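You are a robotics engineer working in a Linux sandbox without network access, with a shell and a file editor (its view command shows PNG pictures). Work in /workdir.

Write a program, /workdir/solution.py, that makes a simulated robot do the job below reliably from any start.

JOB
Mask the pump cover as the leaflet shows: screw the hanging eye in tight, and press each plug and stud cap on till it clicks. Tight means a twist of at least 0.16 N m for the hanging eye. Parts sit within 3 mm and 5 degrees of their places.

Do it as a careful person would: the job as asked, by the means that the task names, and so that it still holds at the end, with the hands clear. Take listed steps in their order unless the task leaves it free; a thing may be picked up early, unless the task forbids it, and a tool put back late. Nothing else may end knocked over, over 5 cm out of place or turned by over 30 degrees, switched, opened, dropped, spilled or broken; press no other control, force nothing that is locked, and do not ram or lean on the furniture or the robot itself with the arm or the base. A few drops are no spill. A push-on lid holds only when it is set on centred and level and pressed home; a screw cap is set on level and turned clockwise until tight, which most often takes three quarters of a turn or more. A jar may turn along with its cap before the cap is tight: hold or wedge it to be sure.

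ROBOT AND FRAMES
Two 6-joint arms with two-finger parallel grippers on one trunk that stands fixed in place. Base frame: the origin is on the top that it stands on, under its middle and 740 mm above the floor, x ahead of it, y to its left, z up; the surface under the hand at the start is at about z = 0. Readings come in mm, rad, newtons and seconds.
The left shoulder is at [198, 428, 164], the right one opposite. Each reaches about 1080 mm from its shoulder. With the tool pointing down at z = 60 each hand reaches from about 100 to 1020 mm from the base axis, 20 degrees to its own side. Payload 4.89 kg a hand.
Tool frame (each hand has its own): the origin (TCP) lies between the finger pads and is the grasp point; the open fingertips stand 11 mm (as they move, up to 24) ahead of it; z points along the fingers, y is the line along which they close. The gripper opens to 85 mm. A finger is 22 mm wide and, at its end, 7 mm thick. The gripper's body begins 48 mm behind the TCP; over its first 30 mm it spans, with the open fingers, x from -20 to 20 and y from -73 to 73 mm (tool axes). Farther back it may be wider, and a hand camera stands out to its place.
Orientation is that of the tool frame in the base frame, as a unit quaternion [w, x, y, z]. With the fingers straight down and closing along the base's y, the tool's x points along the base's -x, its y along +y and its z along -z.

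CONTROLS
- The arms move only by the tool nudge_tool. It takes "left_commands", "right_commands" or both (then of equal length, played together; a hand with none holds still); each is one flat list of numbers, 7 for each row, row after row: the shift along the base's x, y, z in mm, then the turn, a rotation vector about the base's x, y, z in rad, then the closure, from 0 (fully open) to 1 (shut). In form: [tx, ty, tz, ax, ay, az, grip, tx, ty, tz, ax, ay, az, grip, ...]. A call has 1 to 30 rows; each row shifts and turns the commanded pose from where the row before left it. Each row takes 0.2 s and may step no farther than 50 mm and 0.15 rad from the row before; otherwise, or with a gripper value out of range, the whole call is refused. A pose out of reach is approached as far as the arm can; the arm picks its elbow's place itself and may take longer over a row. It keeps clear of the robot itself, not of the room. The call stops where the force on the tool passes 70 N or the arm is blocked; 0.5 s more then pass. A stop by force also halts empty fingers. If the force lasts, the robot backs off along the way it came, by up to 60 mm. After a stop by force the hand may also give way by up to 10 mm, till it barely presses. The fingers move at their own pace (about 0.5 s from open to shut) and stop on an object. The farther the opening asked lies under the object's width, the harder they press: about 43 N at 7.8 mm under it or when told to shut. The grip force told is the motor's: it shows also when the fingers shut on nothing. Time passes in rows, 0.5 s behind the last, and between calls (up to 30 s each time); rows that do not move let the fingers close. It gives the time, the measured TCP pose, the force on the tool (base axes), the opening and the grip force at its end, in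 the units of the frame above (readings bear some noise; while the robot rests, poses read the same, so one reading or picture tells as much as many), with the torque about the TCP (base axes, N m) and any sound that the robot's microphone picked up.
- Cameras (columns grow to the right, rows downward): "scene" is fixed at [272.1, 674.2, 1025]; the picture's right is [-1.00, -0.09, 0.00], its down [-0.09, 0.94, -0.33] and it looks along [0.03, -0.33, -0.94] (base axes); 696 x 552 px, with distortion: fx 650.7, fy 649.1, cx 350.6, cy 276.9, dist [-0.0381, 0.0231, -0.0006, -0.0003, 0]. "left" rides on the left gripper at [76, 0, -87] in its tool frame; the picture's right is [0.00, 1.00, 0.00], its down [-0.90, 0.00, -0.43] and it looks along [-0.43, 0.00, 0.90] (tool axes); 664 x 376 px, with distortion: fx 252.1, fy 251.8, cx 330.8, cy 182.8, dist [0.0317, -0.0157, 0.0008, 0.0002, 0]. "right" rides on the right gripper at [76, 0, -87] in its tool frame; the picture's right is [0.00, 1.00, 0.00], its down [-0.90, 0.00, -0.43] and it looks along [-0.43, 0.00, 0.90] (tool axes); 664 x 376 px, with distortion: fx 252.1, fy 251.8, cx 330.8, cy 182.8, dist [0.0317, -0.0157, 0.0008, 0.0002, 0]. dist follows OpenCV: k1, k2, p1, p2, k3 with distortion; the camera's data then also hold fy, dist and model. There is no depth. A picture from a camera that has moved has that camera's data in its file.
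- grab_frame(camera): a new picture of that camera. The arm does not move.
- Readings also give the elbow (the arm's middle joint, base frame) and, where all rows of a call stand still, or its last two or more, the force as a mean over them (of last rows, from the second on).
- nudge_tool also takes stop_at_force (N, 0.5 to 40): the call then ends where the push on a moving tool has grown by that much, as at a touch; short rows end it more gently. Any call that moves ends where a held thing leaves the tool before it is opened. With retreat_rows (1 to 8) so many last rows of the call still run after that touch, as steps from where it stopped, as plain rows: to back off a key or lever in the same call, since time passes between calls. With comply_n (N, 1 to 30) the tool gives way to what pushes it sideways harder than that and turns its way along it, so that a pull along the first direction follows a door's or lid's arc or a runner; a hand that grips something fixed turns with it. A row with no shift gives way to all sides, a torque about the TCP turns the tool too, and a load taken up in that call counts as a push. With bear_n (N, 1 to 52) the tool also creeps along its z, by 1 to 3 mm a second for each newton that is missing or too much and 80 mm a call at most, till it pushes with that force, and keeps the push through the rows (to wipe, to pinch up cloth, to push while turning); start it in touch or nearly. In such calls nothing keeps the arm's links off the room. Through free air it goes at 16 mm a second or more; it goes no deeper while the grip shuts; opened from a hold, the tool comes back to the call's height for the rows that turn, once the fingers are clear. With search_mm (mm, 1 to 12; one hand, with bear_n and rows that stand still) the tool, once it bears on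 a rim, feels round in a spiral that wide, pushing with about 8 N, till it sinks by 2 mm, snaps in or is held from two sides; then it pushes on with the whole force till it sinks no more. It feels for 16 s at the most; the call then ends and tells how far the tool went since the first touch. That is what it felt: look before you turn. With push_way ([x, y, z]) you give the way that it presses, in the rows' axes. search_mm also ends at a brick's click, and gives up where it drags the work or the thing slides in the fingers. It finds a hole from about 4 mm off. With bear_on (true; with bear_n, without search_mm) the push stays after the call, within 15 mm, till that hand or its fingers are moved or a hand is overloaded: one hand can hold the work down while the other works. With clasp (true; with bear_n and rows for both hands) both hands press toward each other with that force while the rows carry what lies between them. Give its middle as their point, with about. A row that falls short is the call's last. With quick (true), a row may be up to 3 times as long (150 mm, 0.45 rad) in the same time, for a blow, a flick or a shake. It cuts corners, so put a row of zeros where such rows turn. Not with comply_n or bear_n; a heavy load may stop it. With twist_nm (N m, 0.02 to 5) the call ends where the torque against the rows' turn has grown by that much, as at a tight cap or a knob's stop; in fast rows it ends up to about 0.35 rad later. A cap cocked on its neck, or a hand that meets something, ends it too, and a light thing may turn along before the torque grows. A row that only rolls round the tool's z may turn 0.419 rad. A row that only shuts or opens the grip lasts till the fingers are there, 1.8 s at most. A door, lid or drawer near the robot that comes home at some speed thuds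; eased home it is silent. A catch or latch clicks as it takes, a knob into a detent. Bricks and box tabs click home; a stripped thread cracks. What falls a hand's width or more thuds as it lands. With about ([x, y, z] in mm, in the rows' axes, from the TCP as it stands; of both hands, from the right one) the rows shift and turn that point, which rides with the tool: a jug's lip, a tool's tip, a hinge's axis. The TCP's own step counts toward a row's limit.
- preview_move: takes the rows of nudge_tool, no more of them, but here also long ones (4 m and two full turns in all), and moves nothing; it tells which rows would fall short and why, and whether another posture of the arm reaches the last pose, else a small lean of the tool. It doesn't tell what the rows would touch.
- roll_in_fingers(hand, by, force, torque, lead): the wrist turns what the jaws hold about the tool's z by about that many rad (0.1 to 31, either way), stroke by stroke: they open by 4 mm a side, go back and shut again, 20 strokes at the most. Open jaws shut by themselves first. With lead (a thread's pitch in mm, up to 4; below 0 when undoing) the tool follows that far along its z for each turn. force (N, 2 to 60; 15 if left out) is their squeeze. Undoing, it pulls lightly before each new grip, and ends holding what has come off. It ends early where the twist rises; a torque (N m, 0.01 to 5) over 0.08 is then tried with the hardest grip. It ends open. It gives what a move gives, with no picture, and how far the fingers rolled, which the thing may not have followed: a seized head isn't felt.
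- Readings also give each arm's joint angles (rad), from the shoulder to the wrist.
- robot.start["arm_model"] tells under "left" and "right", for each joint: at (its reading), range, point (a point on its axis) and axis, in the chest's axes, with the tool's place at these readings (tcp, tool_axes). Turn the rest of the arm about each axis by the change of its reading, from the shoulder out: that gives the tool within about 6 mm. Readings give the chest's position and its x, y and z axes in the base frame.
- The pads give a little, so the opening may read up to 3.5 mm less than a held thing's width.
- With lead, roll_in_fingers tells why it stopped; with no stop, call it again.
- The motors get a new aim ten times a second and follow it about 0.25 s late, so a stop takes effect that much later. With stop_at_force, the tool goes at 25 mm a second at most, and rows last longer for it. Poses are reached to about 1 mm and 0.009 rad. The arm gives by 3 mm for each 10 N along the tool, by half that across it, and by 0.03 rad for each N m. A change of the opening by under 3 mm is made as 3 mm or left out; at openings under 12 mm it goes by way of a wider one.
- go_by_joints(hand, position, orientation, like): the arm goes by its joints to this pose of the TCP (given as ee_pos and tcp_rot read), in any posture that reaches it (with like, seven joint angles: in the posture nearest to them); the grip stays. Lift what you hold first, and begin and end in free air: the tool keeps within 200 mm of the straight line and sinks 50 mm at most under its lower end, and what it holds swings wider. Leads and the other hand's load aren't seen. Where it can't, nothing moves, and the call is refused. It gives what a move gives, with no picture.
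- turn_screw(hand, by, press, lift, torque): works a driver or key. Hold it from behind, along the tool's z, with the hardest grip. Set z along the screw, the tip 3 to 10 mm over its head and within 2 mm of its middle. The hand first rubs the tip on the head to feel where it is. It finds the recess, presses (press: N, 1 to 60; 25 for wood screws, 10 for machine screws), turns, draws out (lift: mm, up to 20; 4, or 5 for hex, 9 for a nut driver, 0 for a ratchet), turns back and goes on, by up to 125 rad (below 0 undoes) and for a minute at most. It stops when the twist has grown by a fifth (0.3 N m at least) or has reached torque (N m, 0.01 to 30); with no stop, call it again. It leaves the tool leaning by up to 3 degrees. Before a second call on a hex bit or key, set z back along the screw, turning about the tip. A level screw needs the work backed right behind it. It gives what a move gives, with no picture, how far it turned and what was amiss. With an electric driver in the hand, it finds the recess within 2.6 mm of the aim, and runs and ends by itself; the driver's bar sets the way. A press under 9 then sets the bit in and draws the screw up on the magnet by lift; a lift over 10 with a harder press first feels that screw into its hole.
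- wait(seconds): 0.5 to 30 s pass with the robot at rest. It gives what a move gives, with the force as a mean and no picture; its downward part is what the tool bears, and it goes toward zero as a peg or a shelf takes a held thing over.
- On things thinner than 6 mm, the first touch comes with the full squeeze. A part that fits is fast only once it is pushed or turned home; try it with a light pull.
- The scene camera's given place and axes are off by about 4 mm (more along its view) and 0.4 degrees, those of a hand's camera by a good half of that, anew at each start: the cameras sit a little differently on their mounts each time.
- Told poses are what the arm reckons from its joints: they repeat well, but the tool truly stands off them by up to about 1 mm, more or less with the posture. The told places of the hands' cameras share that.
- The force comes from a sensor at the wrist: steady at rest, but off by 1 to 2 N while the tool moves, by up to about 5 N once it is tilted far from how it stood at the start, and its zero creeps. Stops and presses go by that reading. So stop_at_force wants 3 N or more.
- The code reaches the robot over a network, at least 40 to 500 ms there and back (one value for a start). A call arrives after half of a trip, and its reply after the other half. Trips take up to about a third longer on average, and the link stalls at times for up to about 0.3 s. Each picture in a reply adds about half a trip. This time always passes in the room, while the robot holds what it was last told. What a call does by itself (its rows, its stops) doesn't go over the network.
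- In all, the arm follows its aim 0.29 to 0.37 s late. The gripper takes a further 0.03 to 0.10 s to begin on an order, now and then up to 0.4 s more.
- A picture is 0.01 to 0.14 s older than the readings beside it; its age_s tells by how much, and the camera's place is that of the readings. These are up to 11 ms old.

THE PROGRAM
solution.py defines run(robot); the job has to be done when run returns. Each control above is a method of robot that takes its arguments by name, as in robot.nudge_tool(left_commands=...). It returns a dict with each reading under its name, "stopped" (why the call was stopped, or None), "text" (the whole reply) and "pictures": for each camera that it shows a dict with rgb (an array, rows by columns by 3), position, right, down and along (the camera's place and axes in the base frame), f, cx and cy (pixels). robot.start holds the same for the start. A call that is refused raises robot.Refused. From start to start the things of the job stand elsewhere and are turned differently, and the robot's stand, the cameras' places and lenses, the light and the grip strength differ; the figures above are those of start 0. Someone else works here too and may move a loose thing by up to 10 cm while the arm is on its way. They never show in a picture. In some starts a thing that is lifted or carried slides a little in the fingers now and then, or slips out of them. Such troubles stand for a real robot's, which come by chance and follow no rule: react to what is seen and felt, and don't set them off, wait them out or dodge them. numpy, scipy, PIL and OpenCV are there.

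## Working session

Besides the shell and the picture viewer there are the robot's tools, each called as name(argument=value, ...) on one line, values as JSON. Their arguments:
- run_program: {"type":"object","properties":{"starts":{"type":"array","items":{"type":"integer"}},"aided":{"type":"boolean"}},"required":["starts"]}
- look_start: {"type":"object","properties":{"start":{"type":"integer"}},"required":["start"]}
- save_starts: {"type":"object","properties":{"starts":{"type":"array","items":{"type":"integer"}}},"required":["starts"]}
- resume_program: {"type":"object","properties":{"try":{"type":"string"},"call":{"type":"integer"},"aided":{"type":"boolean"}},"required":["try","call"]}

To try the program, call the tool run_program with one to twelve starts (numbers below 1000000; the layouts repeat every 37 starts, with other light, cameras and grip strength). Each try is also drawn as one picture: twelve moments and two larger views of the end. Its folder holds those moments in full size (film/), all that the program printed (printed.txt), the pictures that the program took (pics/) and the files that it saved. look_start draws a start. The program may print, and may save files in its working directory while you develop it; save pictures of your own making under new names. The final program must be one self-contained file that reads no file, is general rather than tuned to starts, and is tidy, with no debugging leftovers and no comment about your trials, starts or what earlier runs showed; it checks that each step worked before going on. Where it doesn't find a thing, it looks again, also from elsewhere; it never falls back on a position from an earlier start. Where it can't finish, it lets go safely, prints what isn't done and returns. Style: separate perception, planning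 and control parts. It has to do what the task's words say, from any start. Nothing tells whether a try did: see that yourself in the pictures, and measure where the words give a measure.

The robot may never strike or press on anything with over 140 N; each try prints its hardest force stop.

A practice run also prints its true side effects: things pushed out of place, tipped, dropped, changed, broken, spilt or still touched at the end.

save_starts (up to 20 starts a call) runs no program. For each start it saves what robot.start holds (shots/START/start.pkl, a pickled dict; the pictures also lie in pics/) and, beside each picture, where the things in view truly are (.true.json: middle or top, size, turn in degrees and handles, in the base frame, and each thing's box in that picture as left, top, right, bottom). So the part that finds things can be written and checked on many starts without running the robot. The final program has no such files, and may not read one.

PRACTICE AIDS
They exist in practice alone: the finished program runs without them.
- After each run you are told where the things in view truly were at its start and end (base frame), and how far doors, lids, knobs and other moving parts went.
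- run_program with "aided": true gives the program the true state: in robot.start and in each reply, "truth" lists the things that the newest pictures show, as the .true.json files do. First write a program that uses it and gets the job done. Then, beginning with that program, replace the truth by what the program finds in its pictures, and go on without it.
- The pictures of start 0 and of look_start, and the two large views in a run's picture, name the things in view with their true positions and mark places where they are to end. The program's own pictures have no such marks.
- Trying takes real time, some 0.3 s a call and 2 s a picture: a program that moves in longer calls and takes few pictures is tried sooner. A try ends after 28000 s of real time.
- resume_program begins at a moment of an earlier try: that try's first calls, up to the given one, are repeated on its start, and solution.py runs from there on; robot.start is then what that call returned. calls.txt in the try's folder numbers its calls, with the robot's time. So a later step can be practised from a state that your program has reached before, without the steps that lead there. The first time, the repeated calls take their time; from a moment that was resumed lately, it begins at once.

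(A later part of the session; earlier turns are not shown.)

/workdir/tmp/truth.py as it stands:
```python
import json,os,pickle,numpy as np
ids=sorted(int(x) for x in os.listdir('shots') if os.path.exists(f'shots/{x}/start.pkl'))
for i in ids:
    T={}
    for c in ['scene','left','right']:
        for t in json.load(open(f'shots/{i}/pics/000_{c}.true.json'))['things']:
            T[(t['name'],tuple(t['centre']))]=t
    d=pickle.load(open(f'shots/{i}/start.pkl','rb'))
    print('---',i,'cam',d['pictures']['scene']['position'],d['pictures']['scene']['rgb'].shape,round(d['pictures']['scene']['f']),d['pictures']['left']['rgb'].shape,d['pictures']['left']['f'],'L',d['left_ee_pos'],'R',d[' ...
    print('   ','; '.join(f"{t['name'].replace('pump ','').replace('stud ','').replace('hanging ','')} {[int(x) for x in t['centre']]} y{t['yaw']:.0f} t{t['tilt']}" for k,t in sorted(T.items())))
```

View /workdir/tmp/m0.jpg

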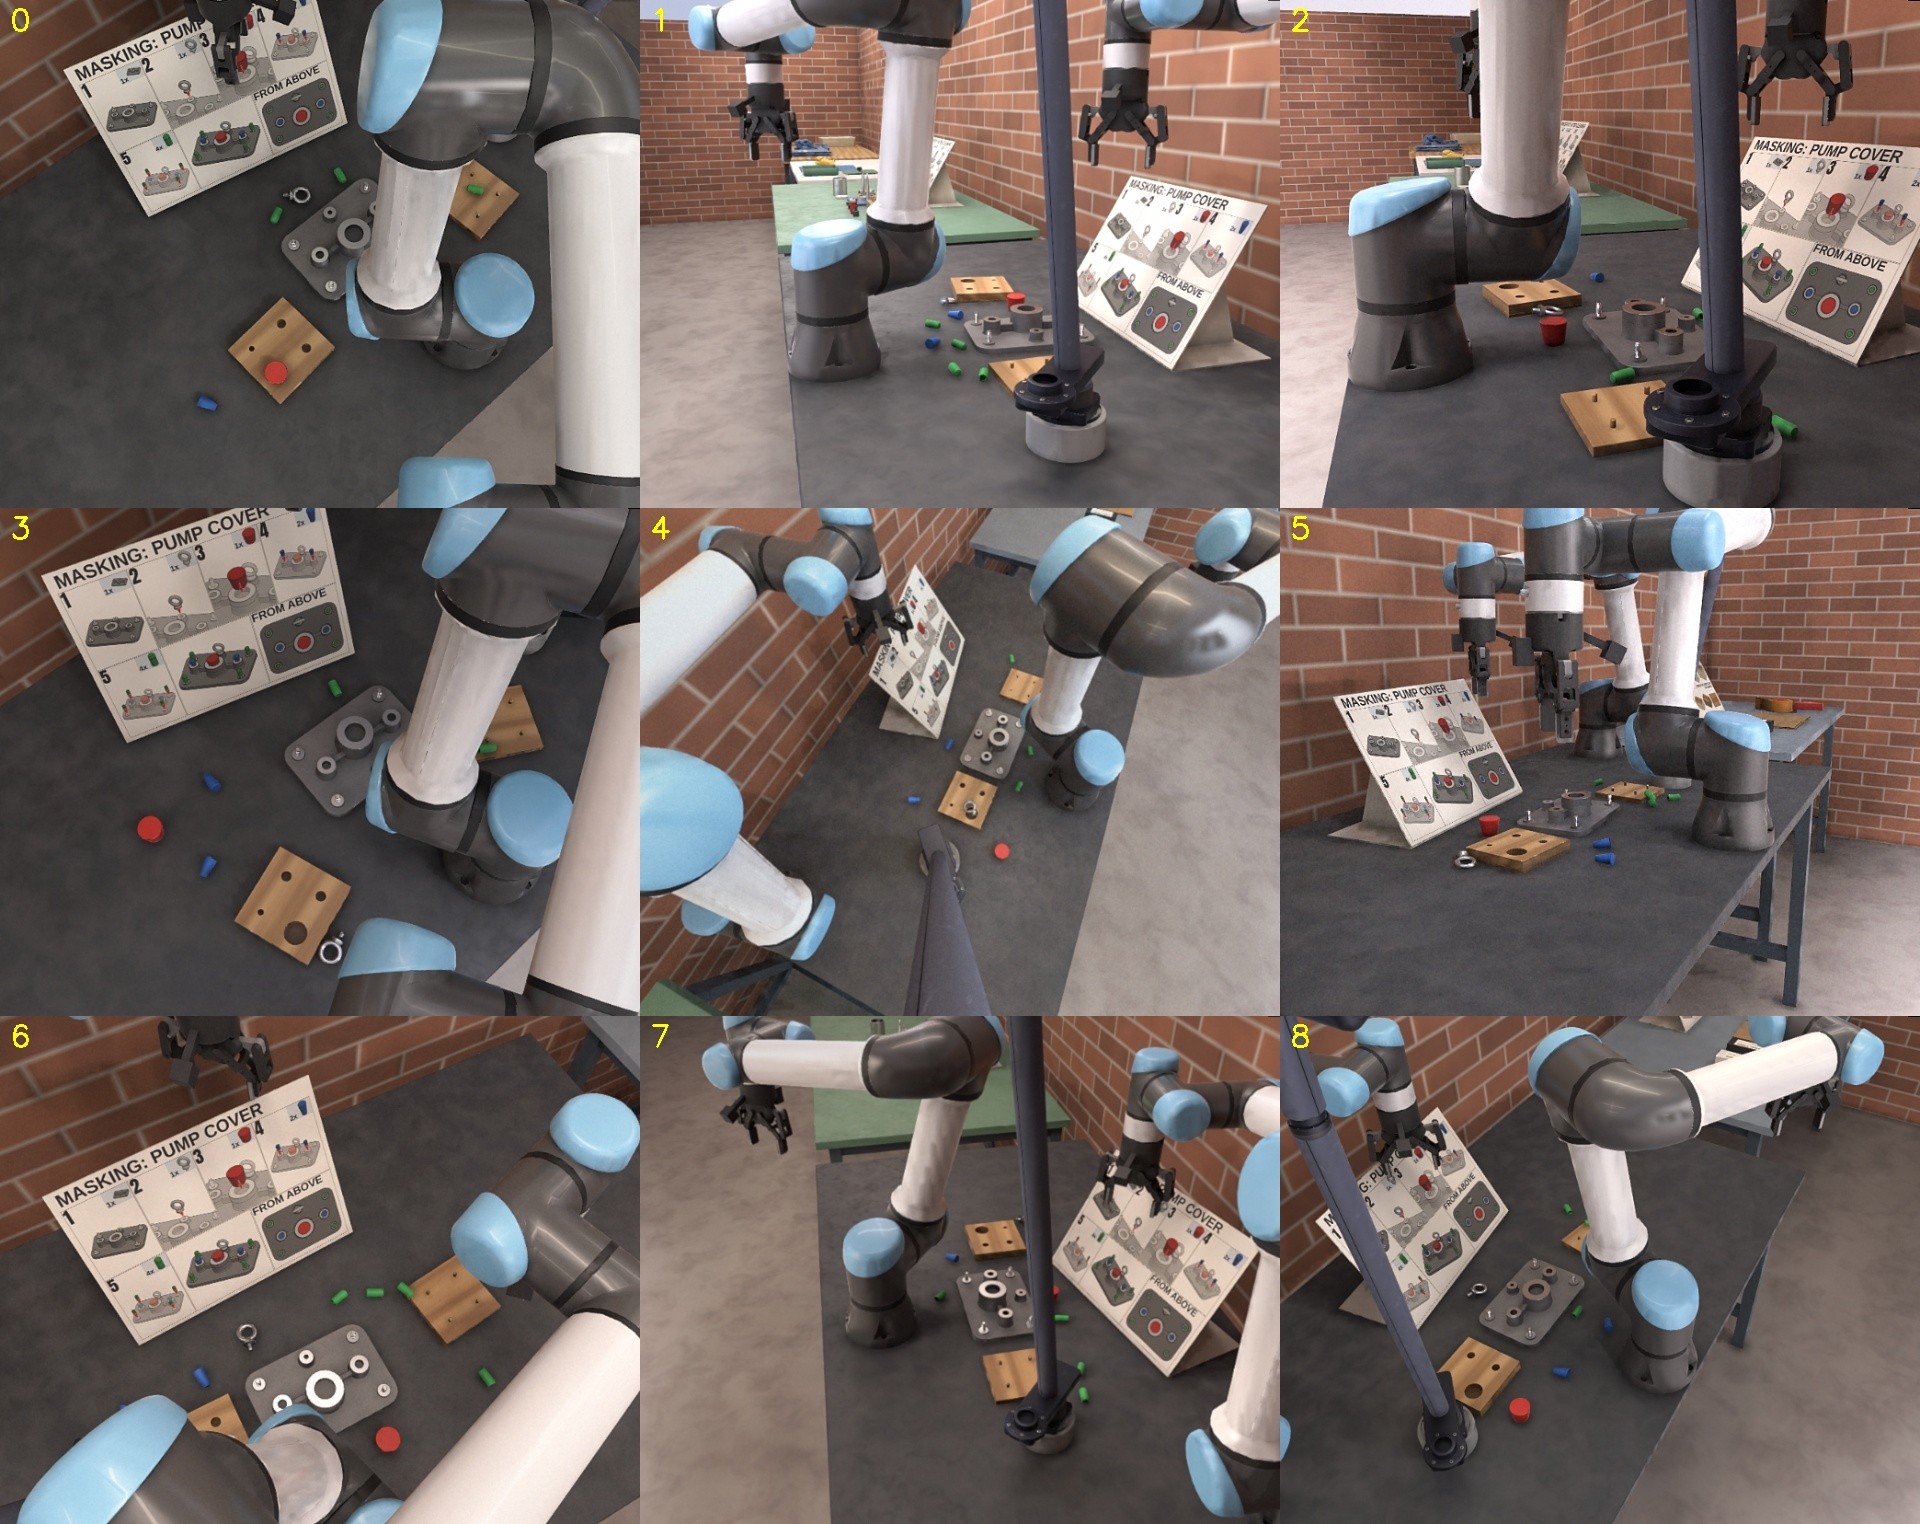

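View /workdir/tmp/m1.jpg

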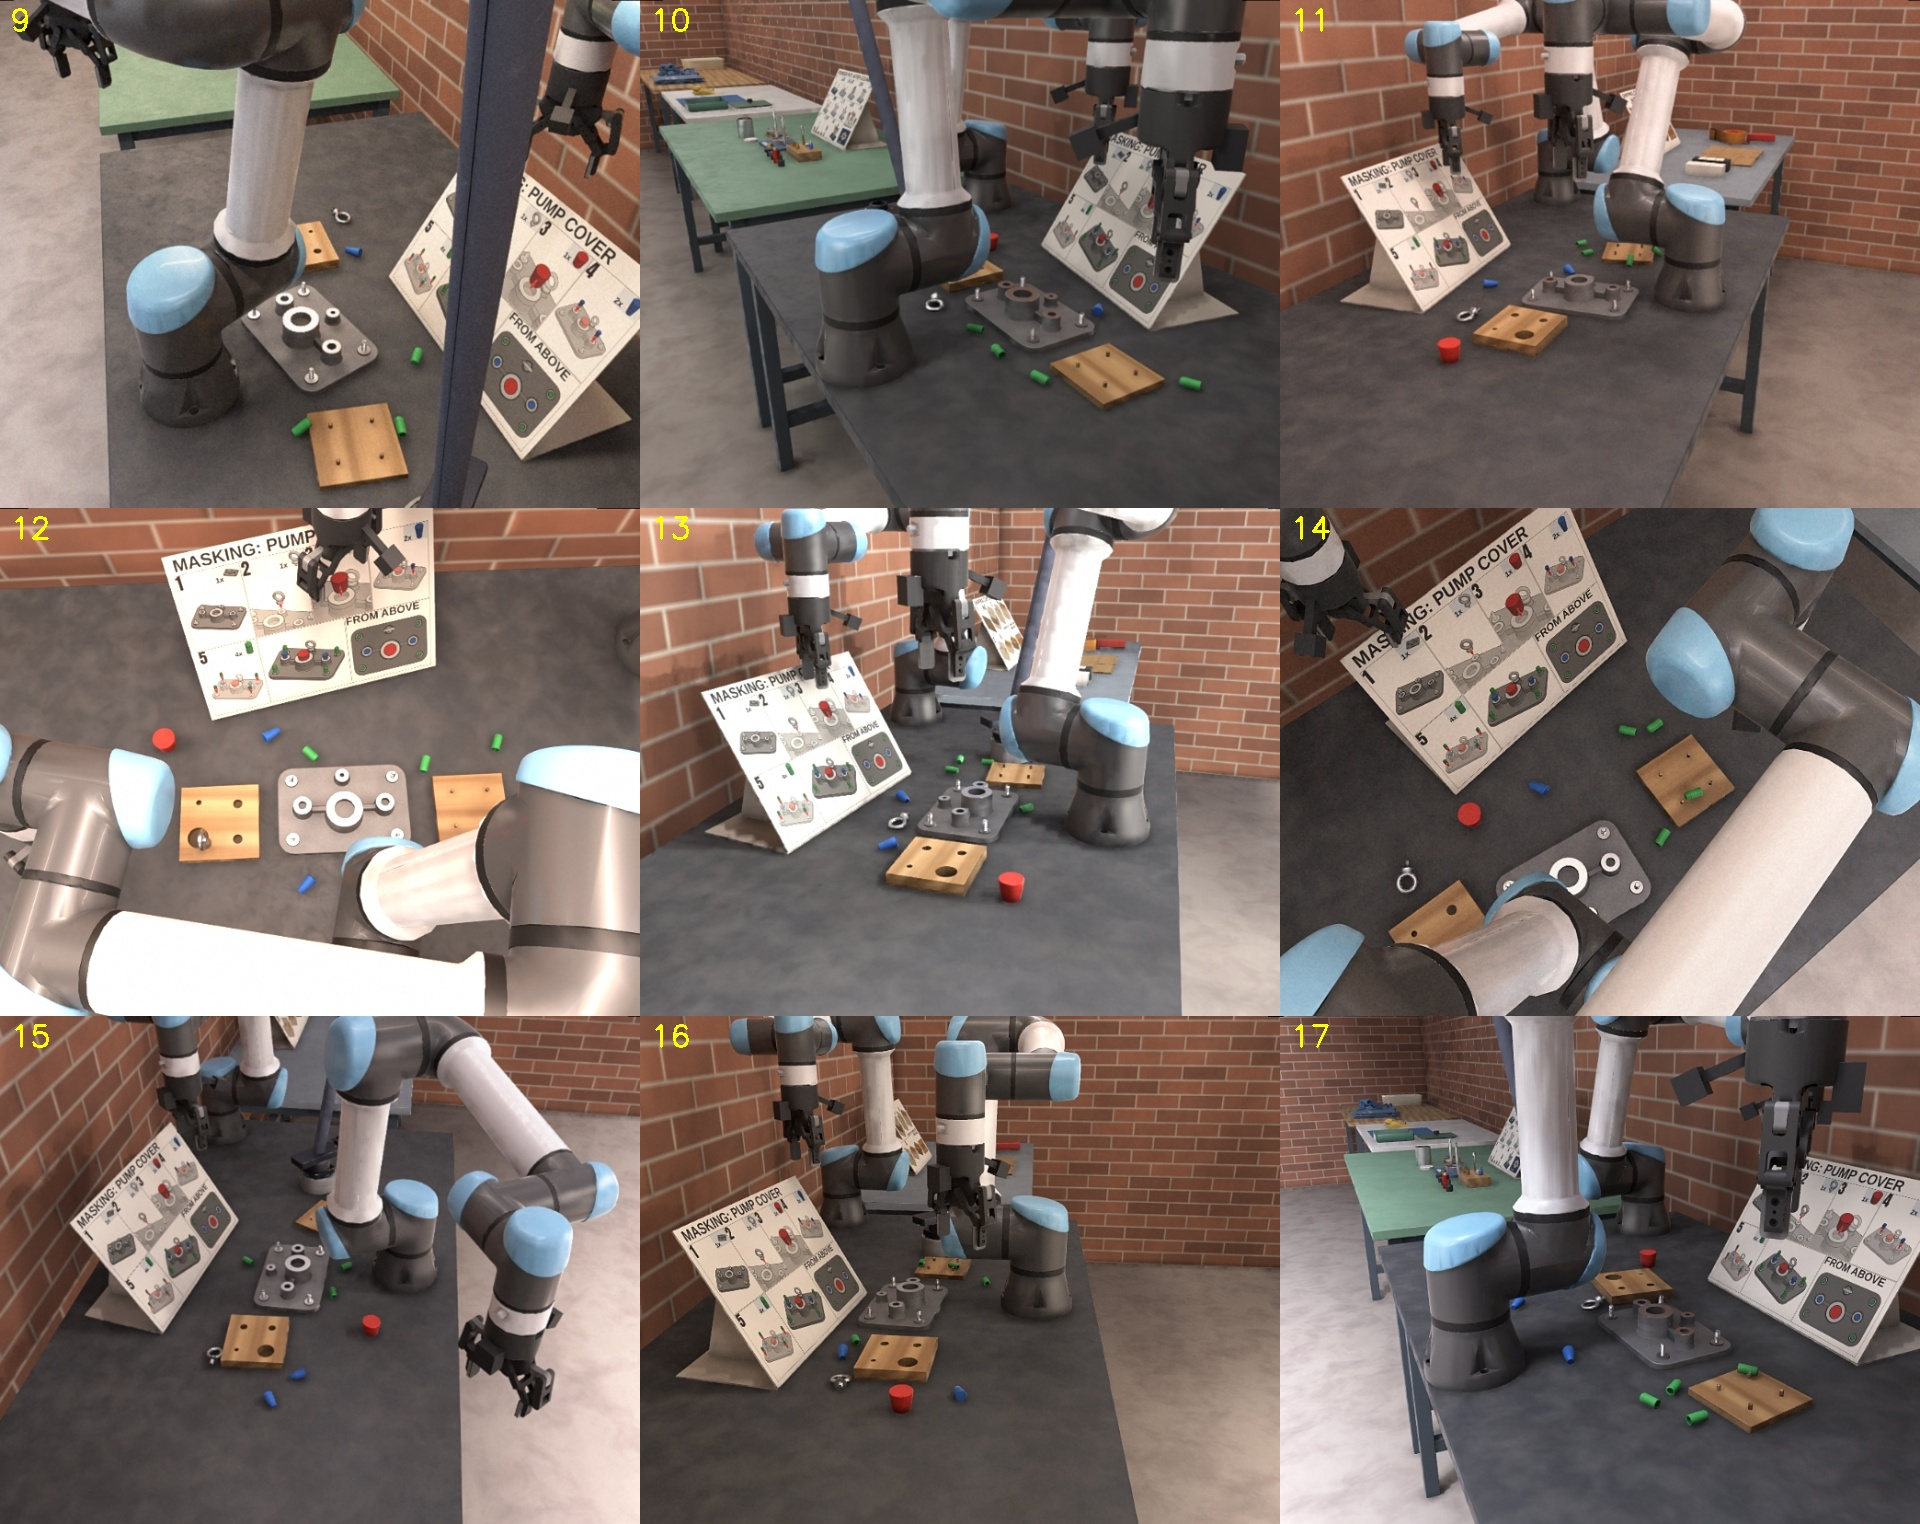

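```bash
cd /workdir; python3 -c "
import cv2,numpy as np
a=cv2.imread('shots/3/pics/000_scene.png')[0:270,30:400]
b=cv2.imread('shots/6/pics/000_scene.png')[60:370,30:400]
cv2.imwrite('tmp/a.png',cv2.resize(b,None,fx=4,fy=4,interpolation=cv2.INTER_CUBIC))
"
```

```text
(no output)
```

View /workdir/tmp/a.png

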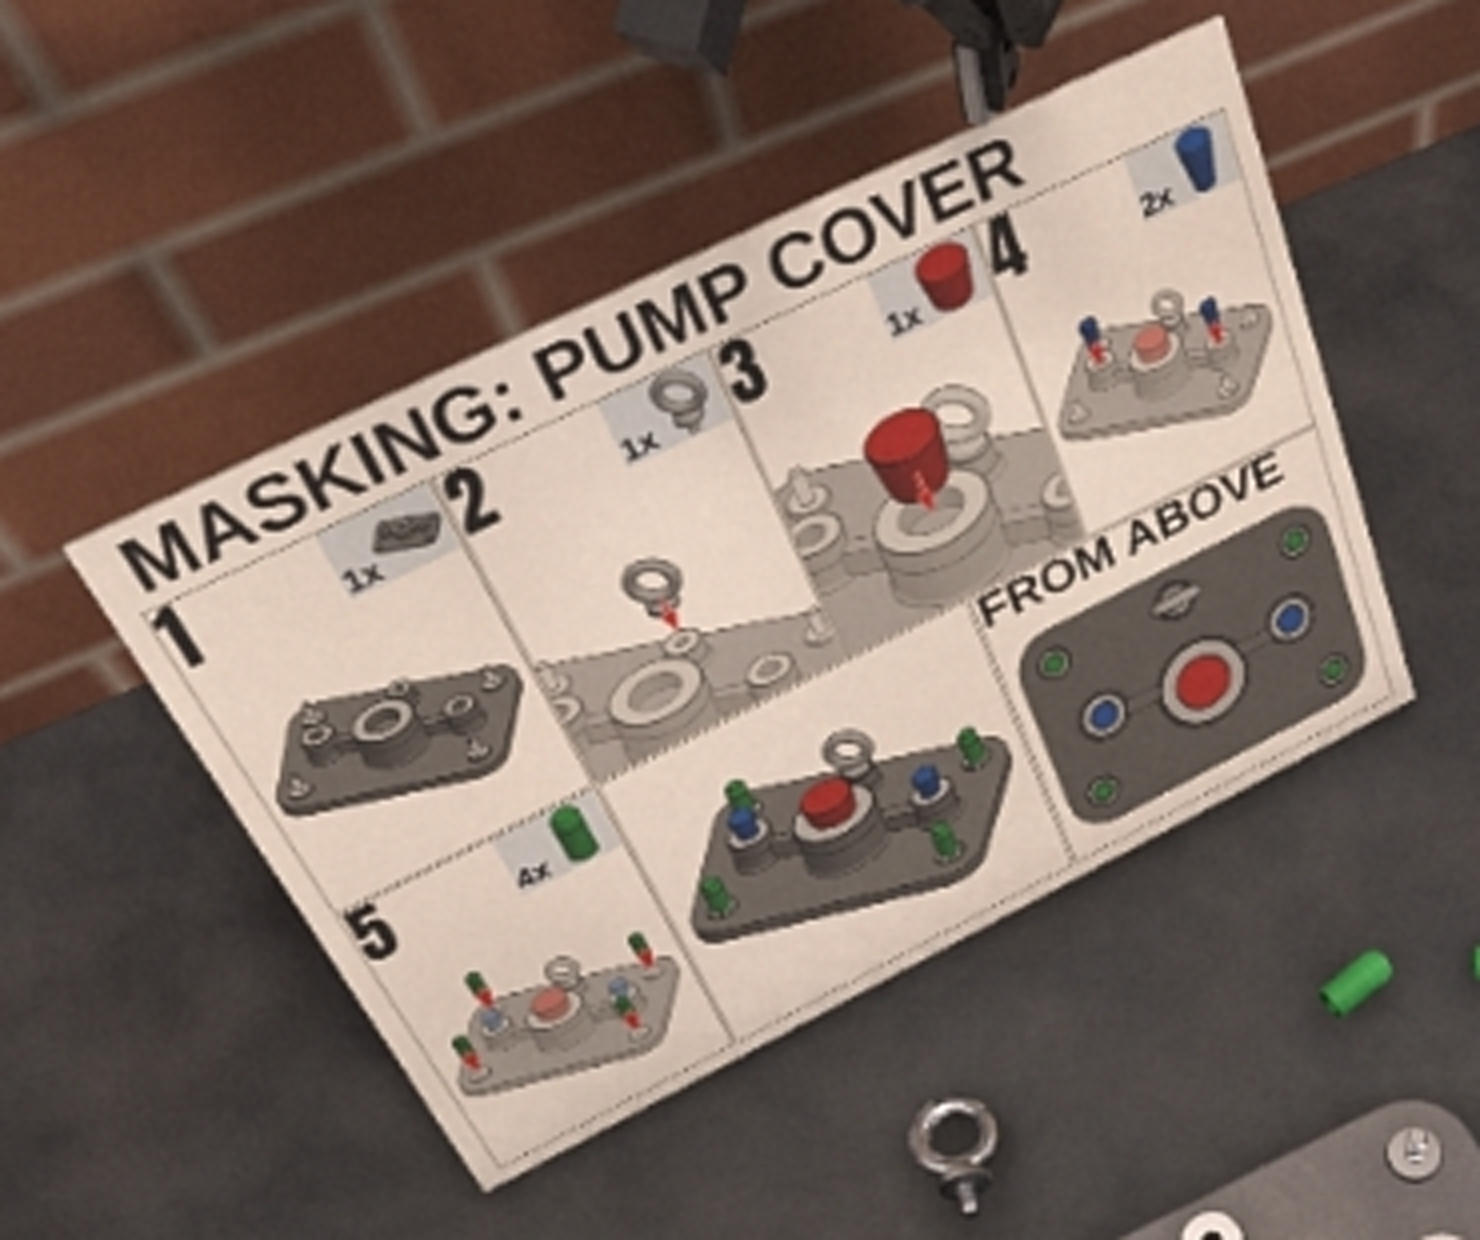

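```bash
cd /workdir; mkdir -p dev
cat > dev/lib0.py <<'E'
import numpy as np, pickle, cv2
from scipy.spatial.transform import Rotation as Rot
Z=np.array([0,0,1.])
def quat2R(q): return Rot.from_quat([q[1],q[2],q[3],q[0]]).as_matrix()
def rv(v): return Rot.from_rotvec(v).as_matrix()
def logR(R): return Rot.from_matrix(R).as_rotvec()
def down(psi,tilt=0):
    """tool x toward azimuth psi; tilt>0 points the fingers toward psi (camera on top)."""
    x=np.array([np.cos(psi),np.sin(psi),0]); y=np.cross(-Z,x)
    return np.column_stack([x,y,-Z])@rv([0,tilt,0])
def fk(q,side):
    m=1 if side=='right' else -1
    q0,q1,_,q3,q4,q5,q6=q
    f=np.array([np.cos(q0),np.sin(q0),0]); s=np.array([-np.sin(q0),np.cos(q0),0])
    b=np.array([60,-420,164.])
    el=b+7*s+425*(np.sin(q1)*f+np.cos(q1)*Z)
    w1=el+392*(np.sin(q1+q3)*f+np.cos(q1+q3)*Z)
    ph=q1+q3-q4
    u=np.cos(ph)*f-np.sin(ph)*Z; d=-np.cos(ph)*Z-np.sin(ph)*f
    W=w1+127*s+100*u
    tz=np.sin(q5)*d+np.cos(q5)*s
    tx=-u*np.cos(q6)+np.cross(tz,-u)*np.sin(q6)
    R=np.column_stack([tx,np.cross(tz,tx),tz]); M=np.diag([1,m,1.])
    return M@(W+242.1*tz),M@R@M
def ik(p,R,side):
    m=1 if side=='right' else -1; M=np.diag([1,m,1.])
    p=M@p; R=M@R@M; tz=R[:,2]
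    W=p-242.1*tz-np.array([60,-420,164.])
    r=np.hypot(W[0],W[1])
    if r<135: return None
    q0=np.arctan2(W[1],W[0])-np.arcsin(134/r)
    f=np.array([np.cos(q0),np.sin(q0),0]); s=np.array([-np.sin(q0),np.cos(q0),0])
    q5=np.arccos(tz@s); ph=np.arctan2(-tz@f,-tz[2])
    u=np.cos(ph)*f-np.sin(ph)*Z
    w=W-100*u; a,h=w@f,w[2]
    c=(a*a+h*h-425**2-392**2)/(2*425*392)
    if abs(c)>1: return None
    q3=np.arccos(c); q1=np.arctan2(a,h)-np.arctan2(392*np.sin(q3),425+392*c)
    q6=np.arctan2(R[:,0]@np.cross(tz,-u),R[:,0]@-u)
    return np.array([q0,q1,0,q3,q1+q3-ph,q5,q6])
class Arm:
    def __init__(s,robot,side):
        s.r=robot; s.side=side; s.grip=0.; s.last=robot.start; s.sync()
    def sync(s):
        s.p,s.R=s.meas()
    def meas(s): return np.array(s.last[s.side+'_ee_pos']),quat2R(s.last[s.side+'_tcp_rot'])
    @property
    def q(s): return np.array(s.last[s.side+'_joint angles'])
    @property
    def F(s): return np.array(s.last[s.side+'_ft_force'])
    @property
    def w(s): return s.last[s.side+'_gripper_width']
    def send(s,poses,**kw):
        rows=[];p,R=s.p,s.R
        for P,Q in poses:
            rows.append([*(P-p),*logR(Q@R.T),s.grip]); p,R=P,Q
        for i in range(0,len(rows),30):
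            s.last=s.r.nudge_tool(**{s.side+'_commands':[float(x) for r in rows[i:i+30] for x in r]},**kw)
            if s.last['stopped']: print('STOP',s.last['stopped']); s.sync(); return s.last
        s.p,s.R=p,R
        return s.last
    def line(s,p,R=None,step=40,**kw):
        p=np.array(p,float); R=s.R if R is None else R
        w=logR(R@s.R.T); n=int(max(1,np.ceil(np.linalg.norm(p-s.p)/step),np.ceil(np.linalg.norm(w)/.13)))
        return s.send([(s.p+(p-s.p)*t,rv(w*t)@s.R) for t in np.arange(1,n+1)/n],**kw)
    def joint(s,p,R):
        q0=ik(s.p,s.R,s.side); q1=ik(np.array(p,float),R,s.side)
        n=1
        while True:
            P=[fk(q0+(q1-q0)*t,s.side) for t in np.arange(n+1)/n]
            if all(np.linalg.norm(a[0]-b[0])<45 and np.linalg.norm(logR(a[1]@b[1].T))<.14 for a,b in zip(P,P[1:])): break
            n+=1
        return s.send(P[1:])
    def setgrip(s,g):
        s.grip=g; return s.send([(s.p,s.R)])
    def err(s):
        p,R=s.meas(); return np.round(p-s.p,1),np.round(logR(R@s.R.T),4)
np.set_printoptions(suppress=True,precision=3,linewidth=160)
E
cat > solution.py <<'E'
import sys; sys.path.insert(0,'/workdir/dev')
from lib0 import *
def run(robot):
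    print(robot.start.get('truth'))
    L=Arm(robot,'left'); Rr=Arm(robot,'right')
    for a in (L,Rr): print(a.q, ik(a.p,a.R,a.side), fk(a.q,a.side)[0]-a.p)
    pics=[]
    def shot(a,cam=None):
        r=robot.grab_frame(camera=cam or a.side); pics.append((a.p.copy(),a.R.copy(),r)); print(len(pics),a.err(),r.keys() if len(pics)==1 else '')
    Rr.line(Rr.p+[0,0,80])
    r=L.line(L.p+[0,0,5]); print(r['text']); print(r.keys()); print(r['pictures'].keys())
    c=np.array([283,212,0.])
    for psi,h in [(np.radians(135),200),(np.radians(135),120),(np.radians(180),120),(np.radians(225),110),(np.radians(90),110)]:
        R=down(psi); p=c+[0,0,h]-R[:,0]*10
        print(ik(p,R,'left'))
        L.joint(p,R); shot(L)
    print(pics[-1][2]['text'])
    pickle.dump(pics,open('pics.pkl','wb'))
E
python3 -c "
import sys; sys.path.insert(0,'dev')
from lib0 import *
for psi in [135,180,225,90,45,0]: print(psi,ik(np.array([283,212,120.]),down(np.radians(psi)),'left'))
d=pickle.load(open('shots/0/start.pkl','rb'))
for s in ['left','right']:
    print(ik(np.array(d[s+'_ee_pos']),quat2R(d[s+'_tcp_rot']),s),d[s+'_joint angles'])
"
```

```text
135 [ 0.296 -0.405  0.     2.489  2.084  1.571 -0.49 ]
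180 [ 0.296 -0.405  0.     2.489  2.084  1.571  0.296]
225 [ 0.296 -0.405  0.     2.489  2.084  1.571  1.081]
90 [ 0.296 -0.405  0.     2.489  2.084  1.571 -1.275]
45 [ 0.296 -0.405  0.     2.489  2.084  1.571 -2.061]
0 [ 0.296 -0.405  0.     2.489  2.084  1.571 -2.846]
[-1.632 -0.244  0.     1.995  1.751  1.571 -1.632] [-1.632, -0.243, 0.0, 1.995, 1.752, 1.571, -1.632]
[0.688 0.357 0.    1.364 1.721 1.571 0.69 ] [0.689, 0.358, 0.0, 1.363, 1.719, 1.571, 0.689]
```

run_program(starts=[12], aided=true)

```text
start 12: the program ran to its end; ended at 16 s after 12 calls; force stops 0; side effects: none; picture: runs/004_start12/film.png
truly, at the start (base frame, mm): pump cover middle [283.0, 212.0, 25.0], turned -135.0 degrees; large plug middle [590.0, 333.0, 17.0], turned 2.0 degrees; small plug middle [242.0, 348.0, 7.0], turned 19.0 degrees; small plug middle [467.0, 196.0, 7.0], turned -172.0 degrees; stud cap middle [232.0, 57.0, 7.0], turned 117.0 degrees; stud cap middle [390.0, 177.0, 7.0], turned 179.0 degrees; stud cap middle [164.0, -60.0, 7.0], turned -66.0 degrees; hanging eye middle [408.0, 411.0, 36.0], turned -47.0 degrees; leaflet middle [534.0, 19.0, 133.0], turned -122.0 degrees; plug block middle [416.0, 371.0, 11.0], turned -135.0 degrees; peg board middle [124.0, 67.0, 11.0], turned -135.0 degrees
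truly, at the end (base frame, mm): pump cover middle [283.0, 212.0, 25.0], turned -135.0 degrees; large plug middle [590.0, 333.0, 17.0], turned 2.0 degrees; small plug middle [467.0, 196.0, 7.0], turned -172.0 degrees; stud cap middle [232.0, 57.0, 7.0], turned 117.0 degrees; stud cap middle [125.0, 218.0, 7.0], turned 3.0 degrees; stud cap middle [390.0, 177.0, 7.0], turned 179.0 degrees; stud cap middle [164.0, -60.0, 7.0], turned -66.0 degrees; hanging eye middle [408.0, 411.0, 36.0], turned -47.0 degrees; plug block middle [416.0, 371.0, 11.0], turned -135.0 degrees; peg board middle [124.0, 67.0, 11.0], turned -135.0 degrees; leaflet middle [534.0, 19.0, 133.0], turned -122.0 degrees
'foot_top_z': [8.0, 64.0]}, {'name': 'leaflet', 'centre': [534.0, 19.0, 133.0], 'size': [420.0, 193.0, 265.0], 'yaw': -122.0, 'tilt': 0, 'foot_top_z': [0.0, 265.0]}, {'name': 'plug block', 'centre': [416.0, 371.0, 11.0], 'size': [130.0, 125.0, 21.0], 'yaw': -135.0, 'tilt': 0, 'foot_top_z': [0.0, 21.0]}, {'name': 'peg board', 'centre': [124.0, 67.0, 11.0], 'size': [120.0, 120.0, 21.0], 'yaw': -135.0, 'tilt': 0, 'foot_top_z': [0.0, 21.0]}]
[-0.581 -0.286  0.     2.     1.712  1.567 -0.583] [-0.581 -0.286  0.     2.001  1.712  1.567 -0.585] [0.137 0.082 0.295]
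[0.59  0.239 0.    1.484 1.723 1.571 0.59 ] [0.59  0.239 0.    1.484 1.723 1.571 0.59 ] [-0.066 -0.011  0.186]
time: 2.4
left_ee_pos: [441.1, 508.8, 278.5]
left_tcp_rot: [0.0, 0.002, 1.0, -0.002]
left_ft_force: [0.1, 0.6, -0.4]
left_moment: [-0.08, 0.0, -0.01]
left_gripper_width: 85.3
left_grip_force: 0.0
left_joint angles: [-0.581, -0.288, 0.0, 1.99, 1.7, 1.567, -0.583]
left_elbow: [-37.1, 348.1, 571.0]
right_ee_pos: [474.1, 18.6, 355.2]
right_tcp_rot: [0.0, 0.0, 1.0, 0.0]
right_ft_force: [0.0, 0.4, 0.2]
right_moment: [-0.07, -0.03, -0.01]
right_gripper_width: 85.3
right_grip_force: 0.1
right_joint angles: [0.59, 0.229, 0.0, 1.292, 1.522, 1.571, 0.59]
right_elbow: [136.0, -360.0, 578.2]
left joints allow a turn about the tool's z of: [2.443, -3.491]
chest position: [0.1, 0.1, 164.1]
chest axes: [[1.0, 0.0, 0.0], [0.0, 1.0, 0.0], [0.0, 0.0, 1.0]]
dict_keys(['stopped', 'text', 'time', 'left_ee_pos', 'left_tcp_rot', 'left_ft_force', 'left_moment', 'left_gripper_width', 'left_grip_force', 'left_joint angles', 'left_elbow', 'right_ee_pos', 'right_tcp_rot', 'right_ft_force', 'right_moment', 'right_gripper_width', 'right_grip_force', 'right_joint angles', 'right_elbow', "left joints allow a turn about the tool's z of", 'chest position', 'chest axes', 'truth', 'pictures'])
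dict_keys([])
[ 0.312 -0.474  0.     2.303  1.829  1.571 -0.473]
1 (array([-0.8, -0. ,  0. ]), array([ 0.004, -0.002,  0.001])) dict_keys(['stopped', 'text', 'taken', 'truth', 'pictures'])
[ 0.312 -0.368  0.     2.47   2.101  1.571 -0.473]
2 (array([ 0.4, -0. ,  0.6]), array([0.003, 0.003, 0.001])) 
[ 0.285 -0.378  0.     2.475  2.097  1.571  0.285]
3 (array([ 0.4, -0.1, -0. ]), array([0.002, 0.006, 0.002])) 
[ 0.264 -0.383  0.     2.508  2.124  1.571  1.049]
4 (array([ 0.3,  0.3, -0. ]), array([-0.001,  0.002,  0.001])) 
[ 0.33  -0.36   0.     2.495  2.135  1.571 -1.241]
5 (array([ 0.1,  0.4, -0.2]), array([-0.004,  0.001, -0.003])) 
taken
```

```bash
cd /workdir; ls -R runs/004_start12 | head -60; cat runs/004_start12/calls.txt; cat > tmp/sheet.py <<'E'
import sys,cv2,numpy as np
# sheet.py out cols scale files...
out,cols,sc=sys.argv[1],int(sys.argv[2]),float(sys.argv[3])
ims=[]
for f in sys.argv[4:]:
    im=cv2.imread(f); im=cv2.resize(im,None,fx=sc,fy=sc,interpolation=cv2.INTER_CUBIC if sc>1 else cv2.INTER_AREA)
    cv2.putText(im,f.split('/')[-1][:-4],(5,15),0,.5,(0,255,255),1); ims.append(im)
h=max(i.shape[0] for i in ims); w=max(i.shape[1] for i in ims)
ims=[np.pad(i,((0,h-i.shape[0]),(0,w-i.shape[1]),(0,0))) for i in ims]
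while len(ims)%cols: ims.append(np.zeros_like(ims[0]))
cv2.imwrite(out,np.vstack([np.hstack(ims[r:r+cols]) for r in range(0,len(ims),cols)]))
E
python3 tmp/sheet.py tmp/a.png 2 1.4 $(ls runs/004_start12/pics/*left.png | tail -4)
```

```text
runs/004_start12:
calls.txt
film
film.png
pics
pics.pkl
printed.txt
solution.py

runs/004_start12/film:
00_0s.png
01_0s.png
02_5s.png
03_5s.png
04_5s.png
05_5s.png
06_12s.png
07_12s.png
08_12s.png
09_12s.png
10_16s.png
11_16s.png

runs/004_start12/pics:
000_left.json
000_left.png
000_right.json
000_right.png
000_scene.json
000_scene.png
005_left.json
005_left.png
007_left.json
007_left.png
009_left.json
009_left.png
012_left.json
012_left.png
014_left.json
014_left.png
1 1.3 s nudge_tool
2 2.4 s nudge_tool
3 5.1 s nudge_tool
4 5.3 s grab_frame
5 6.7 s nudge_tool
6 6.9 s grab_frame
7 9.1 s nudge_tool
8 9.3 s grab_frame
9 11.5 s nudge_tool
10 11.7 s grab_frame
11 16.1 s nudge_tool
12 16.3 s grab_frame
```

View /workdir/tmp/a.png

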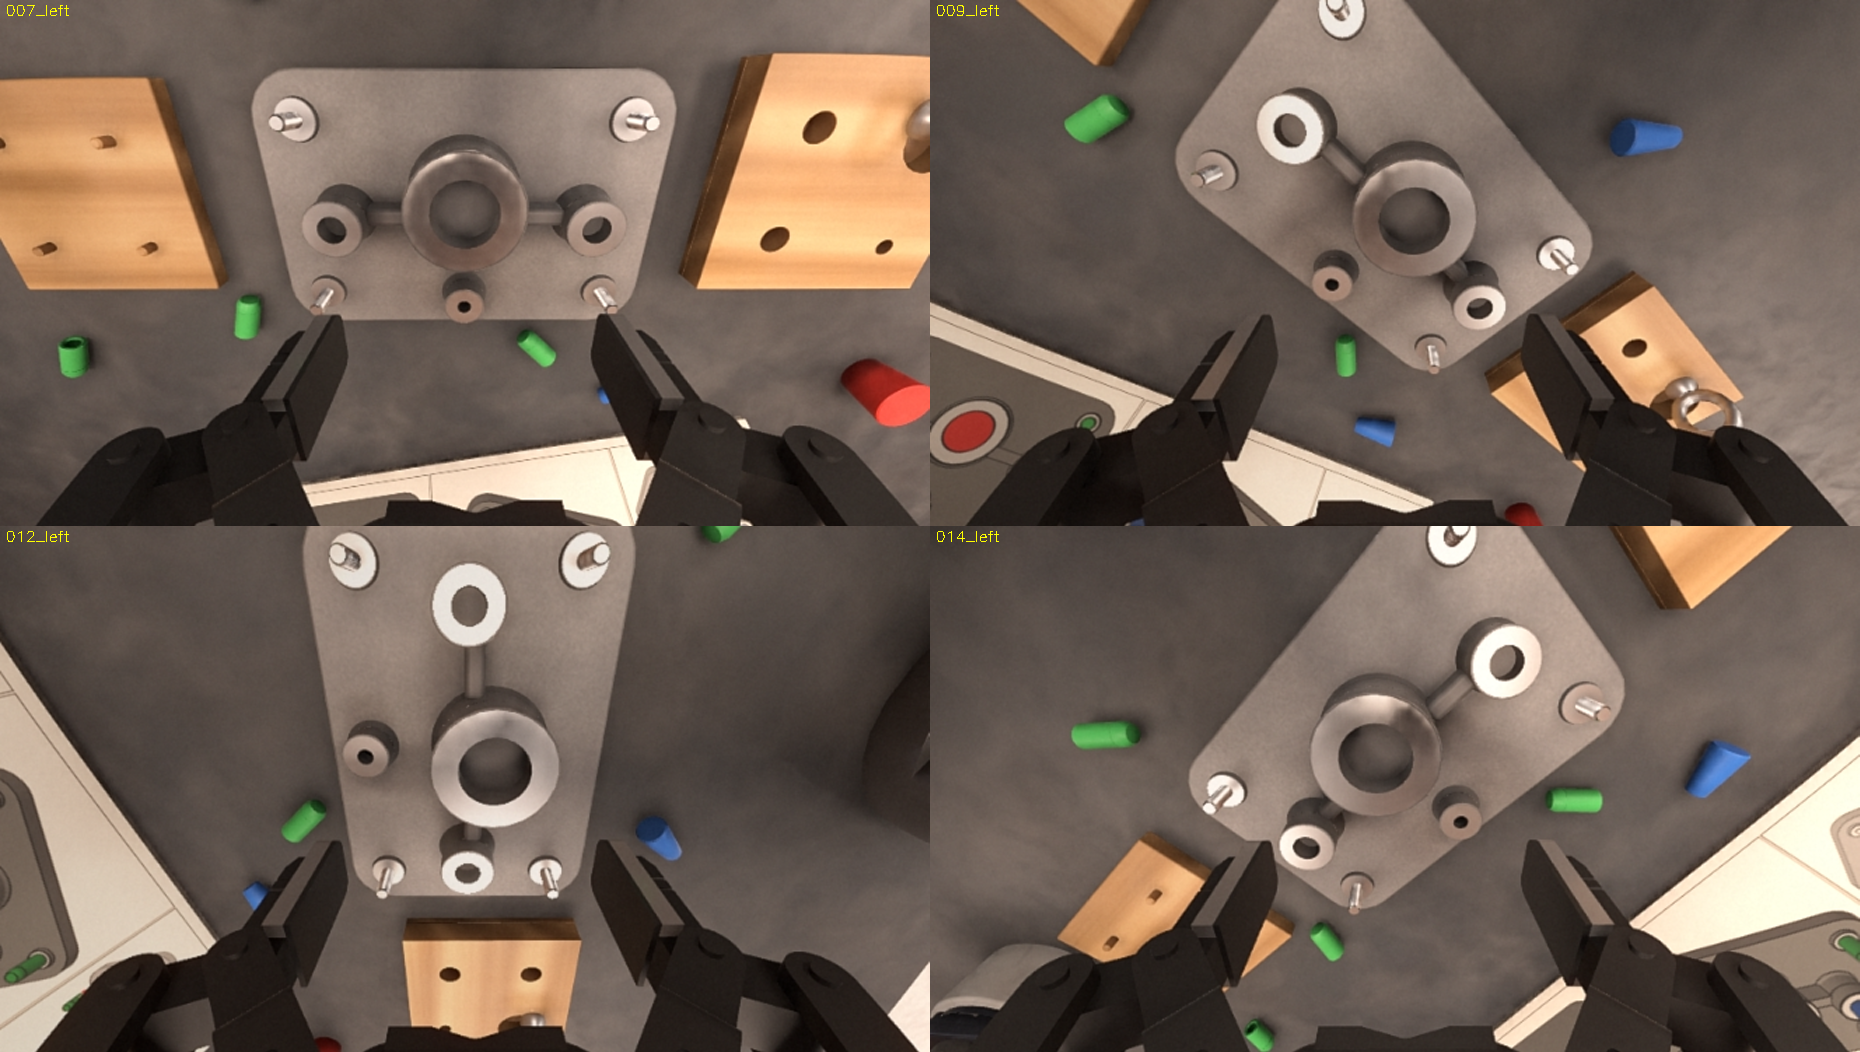

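```bash
cd /workdir; cat >> dev/lib0.py <<'E'
class Cam:
    def __init__(s,pic):
        s.rgb=pic['rgb']; s.p=np.array(pic['position'],float)
        R=np.column_stack([pic['right'],pic['down'],pic['along']]); u,_,v=np.linalg.svd(R); s.R=u@v
        s.K=np.array([[pic['f'],0,pic['cx']],[0,pic['fy'],pic['cy']],[0,0,1.]]); s.d=np.array(pic['dist'],float)
    def proj(s,P):
        c=(np.asarray(P,float)-s.p)@s.R; x=c[...,0]/c[...,2]; y=c[...,1]/c[...,2]
        k1,k2,p1,p2,k3=s.d; r2=x*x+y*y; g=1+r2*(k1+r2*(k2+r2*k3))
        return np.stack([s.K[0,0]*(x*g+2*p1*x*y+p2*(r2+2*x*x))+s.K[0,2],s.K[1,1]*(y*g+p1*(r2+2*y*y)+2*p2*x*y)+s.K[1,2]],-1)
    def ray(s,uv):
        n=cv2.undistortPoints(np.array(uv,float).reshape(-1,1,2),s.K,s.d).reshape(-1,2)
        d=np.c_[n,np.ones(len(n))]@s.R.T; return d/np.linalg.norm(d,axis=1)[:,None]
def tri(cams,uvs):
    A=np.zeros((3,3));b=np.zeros(3)
    for c,u in zip(cams,uvs):
        d=c.ray(u)[0]; M=np.eye(3)-np.outer(d,d); A+=M; b+=M@c.p
    return np.linalg.solve(A,b)
E
cat > tmp/t1.py <<'E'
import sys; sys.path.insert(0,'/workdir/dev')
from lib0 import *
P=pickle.load(open('runs/004_start12/pics.pkl','rb'))
C=[Cam(r['pictures']['left']) for p,R,r in P][1:]
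print(P[1][2]['truth'])
off=[(0,0),(930,0),(0,526),(930,526)]
def T(*pts):
    cs=[];us=[]
    for c,o,p in zip(C,off,pts):
        if p: cs.append(c); us.append((np.array(p)-o+.5)/1.4-.5)
    X=tri(cs,us); return (X-[283,212,0])@rv([0,0,np.radians(-135)])
print('big',T((465,213),(1414,220),(495,769),(1375,756)))
print('eye',T((464,306),(1332,285),(366,757),(1461,822)))
print('s1',T((337,230),(1290,130),(469,605),(1507,662)))
print('s2',T((597,230),(1479,307),(467,873),(1306,847)))
print('stud tip',T((276,123),None,(601,552),None), T((652,123),(1572,269),(553,892),(1209,807)),T((317,307),(1197,181),(338,553),(1449,532)))
print('disc',T((294,118),(1341,17),(583,560),(1584,703)),T((635,120),(1557,254),(544,872),(1225,790)),T((328,293),(1214,171),(354,560),(1452,540)))
E
python3 tmp/t1.py
```

```text
[{'name': 'pump cover', 'centre': [283.0, 212.0, 25.0], 'size': [220.0, 150.0, 50.0], 'yaw': -135.0, 'tilt': 0, 'foot_top_z': [0.0, 50.0]}, {'name': 'large plug', 'centre': [590.0, 333.0, 17.0], 'size': [38.0, 38.0, 33.0], 'yaw': 2.0, 'tilt': 0, 'foot_top_z': [0.0, 33.0]}, {'name': 'small plug', 'centre': [242.0, 348.0, 7.0], 'size': [19.0, 19.0, 31.0], 'yaw': 19.0, 'tilt': 82, 'foot_top_z': [-7.0, 22.0]}, {'name': 'small plug', 'centre': [467.0, 196.0, 7.0], 'size': [19.0, 19.0, 31.0], 'yaw': -172.0, 'tilt': 82, 'foot_top_z': [-7.0, 22.0]}, {'name': 'stud cap', 'centre': [232.0, 57.0, 7.0], 'size': [14.0, 14.0, 29.0], 'yaw': 117.0, 'tilt': 90, 'foot_top_z': [0.0, 14.0]}, {'name': 'stud cap', 'centre': [125.0, 218.0, 7.0], 'size': [14.0, 14.0, 29.0], 'yaw': 3.0, 'tilt': 90, 'foot_top_z': [0.0, 14.0]}, {'name': 'stud cap', 'centre': [390.0, 177.0, 7.0], 'size': [14.0, 14.0, 29.0], 'yaw': 179.0, 'tilt': 90, 'foot_top_z': [0.0, 14.0]}, {'name': 'stud cap', 'centre': [164.0, -60.0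, 7.0], 'size': [14.0, 14.0, 29.0], 'yaw': -66.0, 'tilt': 90, 'foot_top_z': [0.0, 14.0]}, {'name': 'hanging eye', 'centre': [408.0, 411.0, 36.0], 'size': [38.0, 20.0, 54.0], 'yaw': -47.0, 'tilt': 5, 'foot_top_z': [8.0, 64.0]}, {'name': 'plug block', 'centre': [416.0, 371.0, 11.0], 'size': [130.0, 125.0, 21.0], 'yaw': -135.0, 'tilt': 0, 'foot_top_z': [0.0, 21.0]}, {'name': 'peg board', 'centre': [124.0, 67.0, 11.0], 'size': [120.0, 120.0, 21.0], 'yaw': -135.0, 'tilt': 0, 'foot_top_z': [0.0, 21.0]}, {'name': 'leaflet', 'centre': [534.0, 19.0, 133.0], 'size': [420.0, 193.0, 265.0], 'yaw': -122.0, 'tilt': 0, 'foot_top_z': [0.0, 265.0]}]
big [ -0.596 -12.999  51.404]
eye [-0.782 48.762 35.685]
s1 [ 19.238 -32.592 177.654]
s2 [-11.102 -21.666 126.765]
stud tip [ 83.201 -50.767  40.096] [-12.537 -44.62  136.755] [ 13.376 -47.958 237.314]
disc [ 17.269 -40.462 200.646] [-11.857 -44.294 129.63 ] [ 13.343 -47.943 239.255]
```

```bash
cd /workdir; cat > tmp/t2.py <<'E'
import sys; sys.path.insert(0,'/workdir/dev')
from lib0 import *
from scipy.optimize import least_squares
from scipy.ndimage import map_coordinates, gaussian_filter
P=pickle.load(open('runs/004_start12/pics.pkl','rb'))
C=[Cam(r['pictures']['left']) for p,R,r in P]
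def rect(c,z,s=3):
    g=np.stack(np.meshgrid(np.arange(-120*s,120*s)/s,-np.arange(-90*s,90*s)/s),-1)
    X=np.concatenate([g,np.full(g.shape[:2]+(1,),z)],-1)@rv([0,0,np.radians(-135)]).T+[283,212,0]
    uv=c.proj(X).astype(np.float32)
    im=cv2.remap(c.rgb[...,::-1],uv[...,0],uv[...,1],cv2.INTER_CUBIC)
    return im
ims=[]
for z in (12,36,40,50):
    im=np.mean([rect(c,z) for c in C[1:]],0).astype(np.uint8)
    for x in range(-120,120,20): cv2.line(im,((x+120)*3,0),((x+120)*3,8),(0,255,255)); cv2.putText(im,str(x),((x+120)*3,20),0,.35,(0,255,255))
    for y in range(-80,90,20): cv2.line(im,(0,(90-y)*3),(8,(90-y)*3),(0,255,255)); cv2.putText(im,str(y),(10,(90-y)*3),0,.35,(0,255,255))
    ims.append(im)
cv2.imwrite('tmp/a.png',np.vstack([np.hstack(ims[:2]),np.hstack(ims[2:])]))
E
python3 tmp/t2.py
```

```text
(no output)
```

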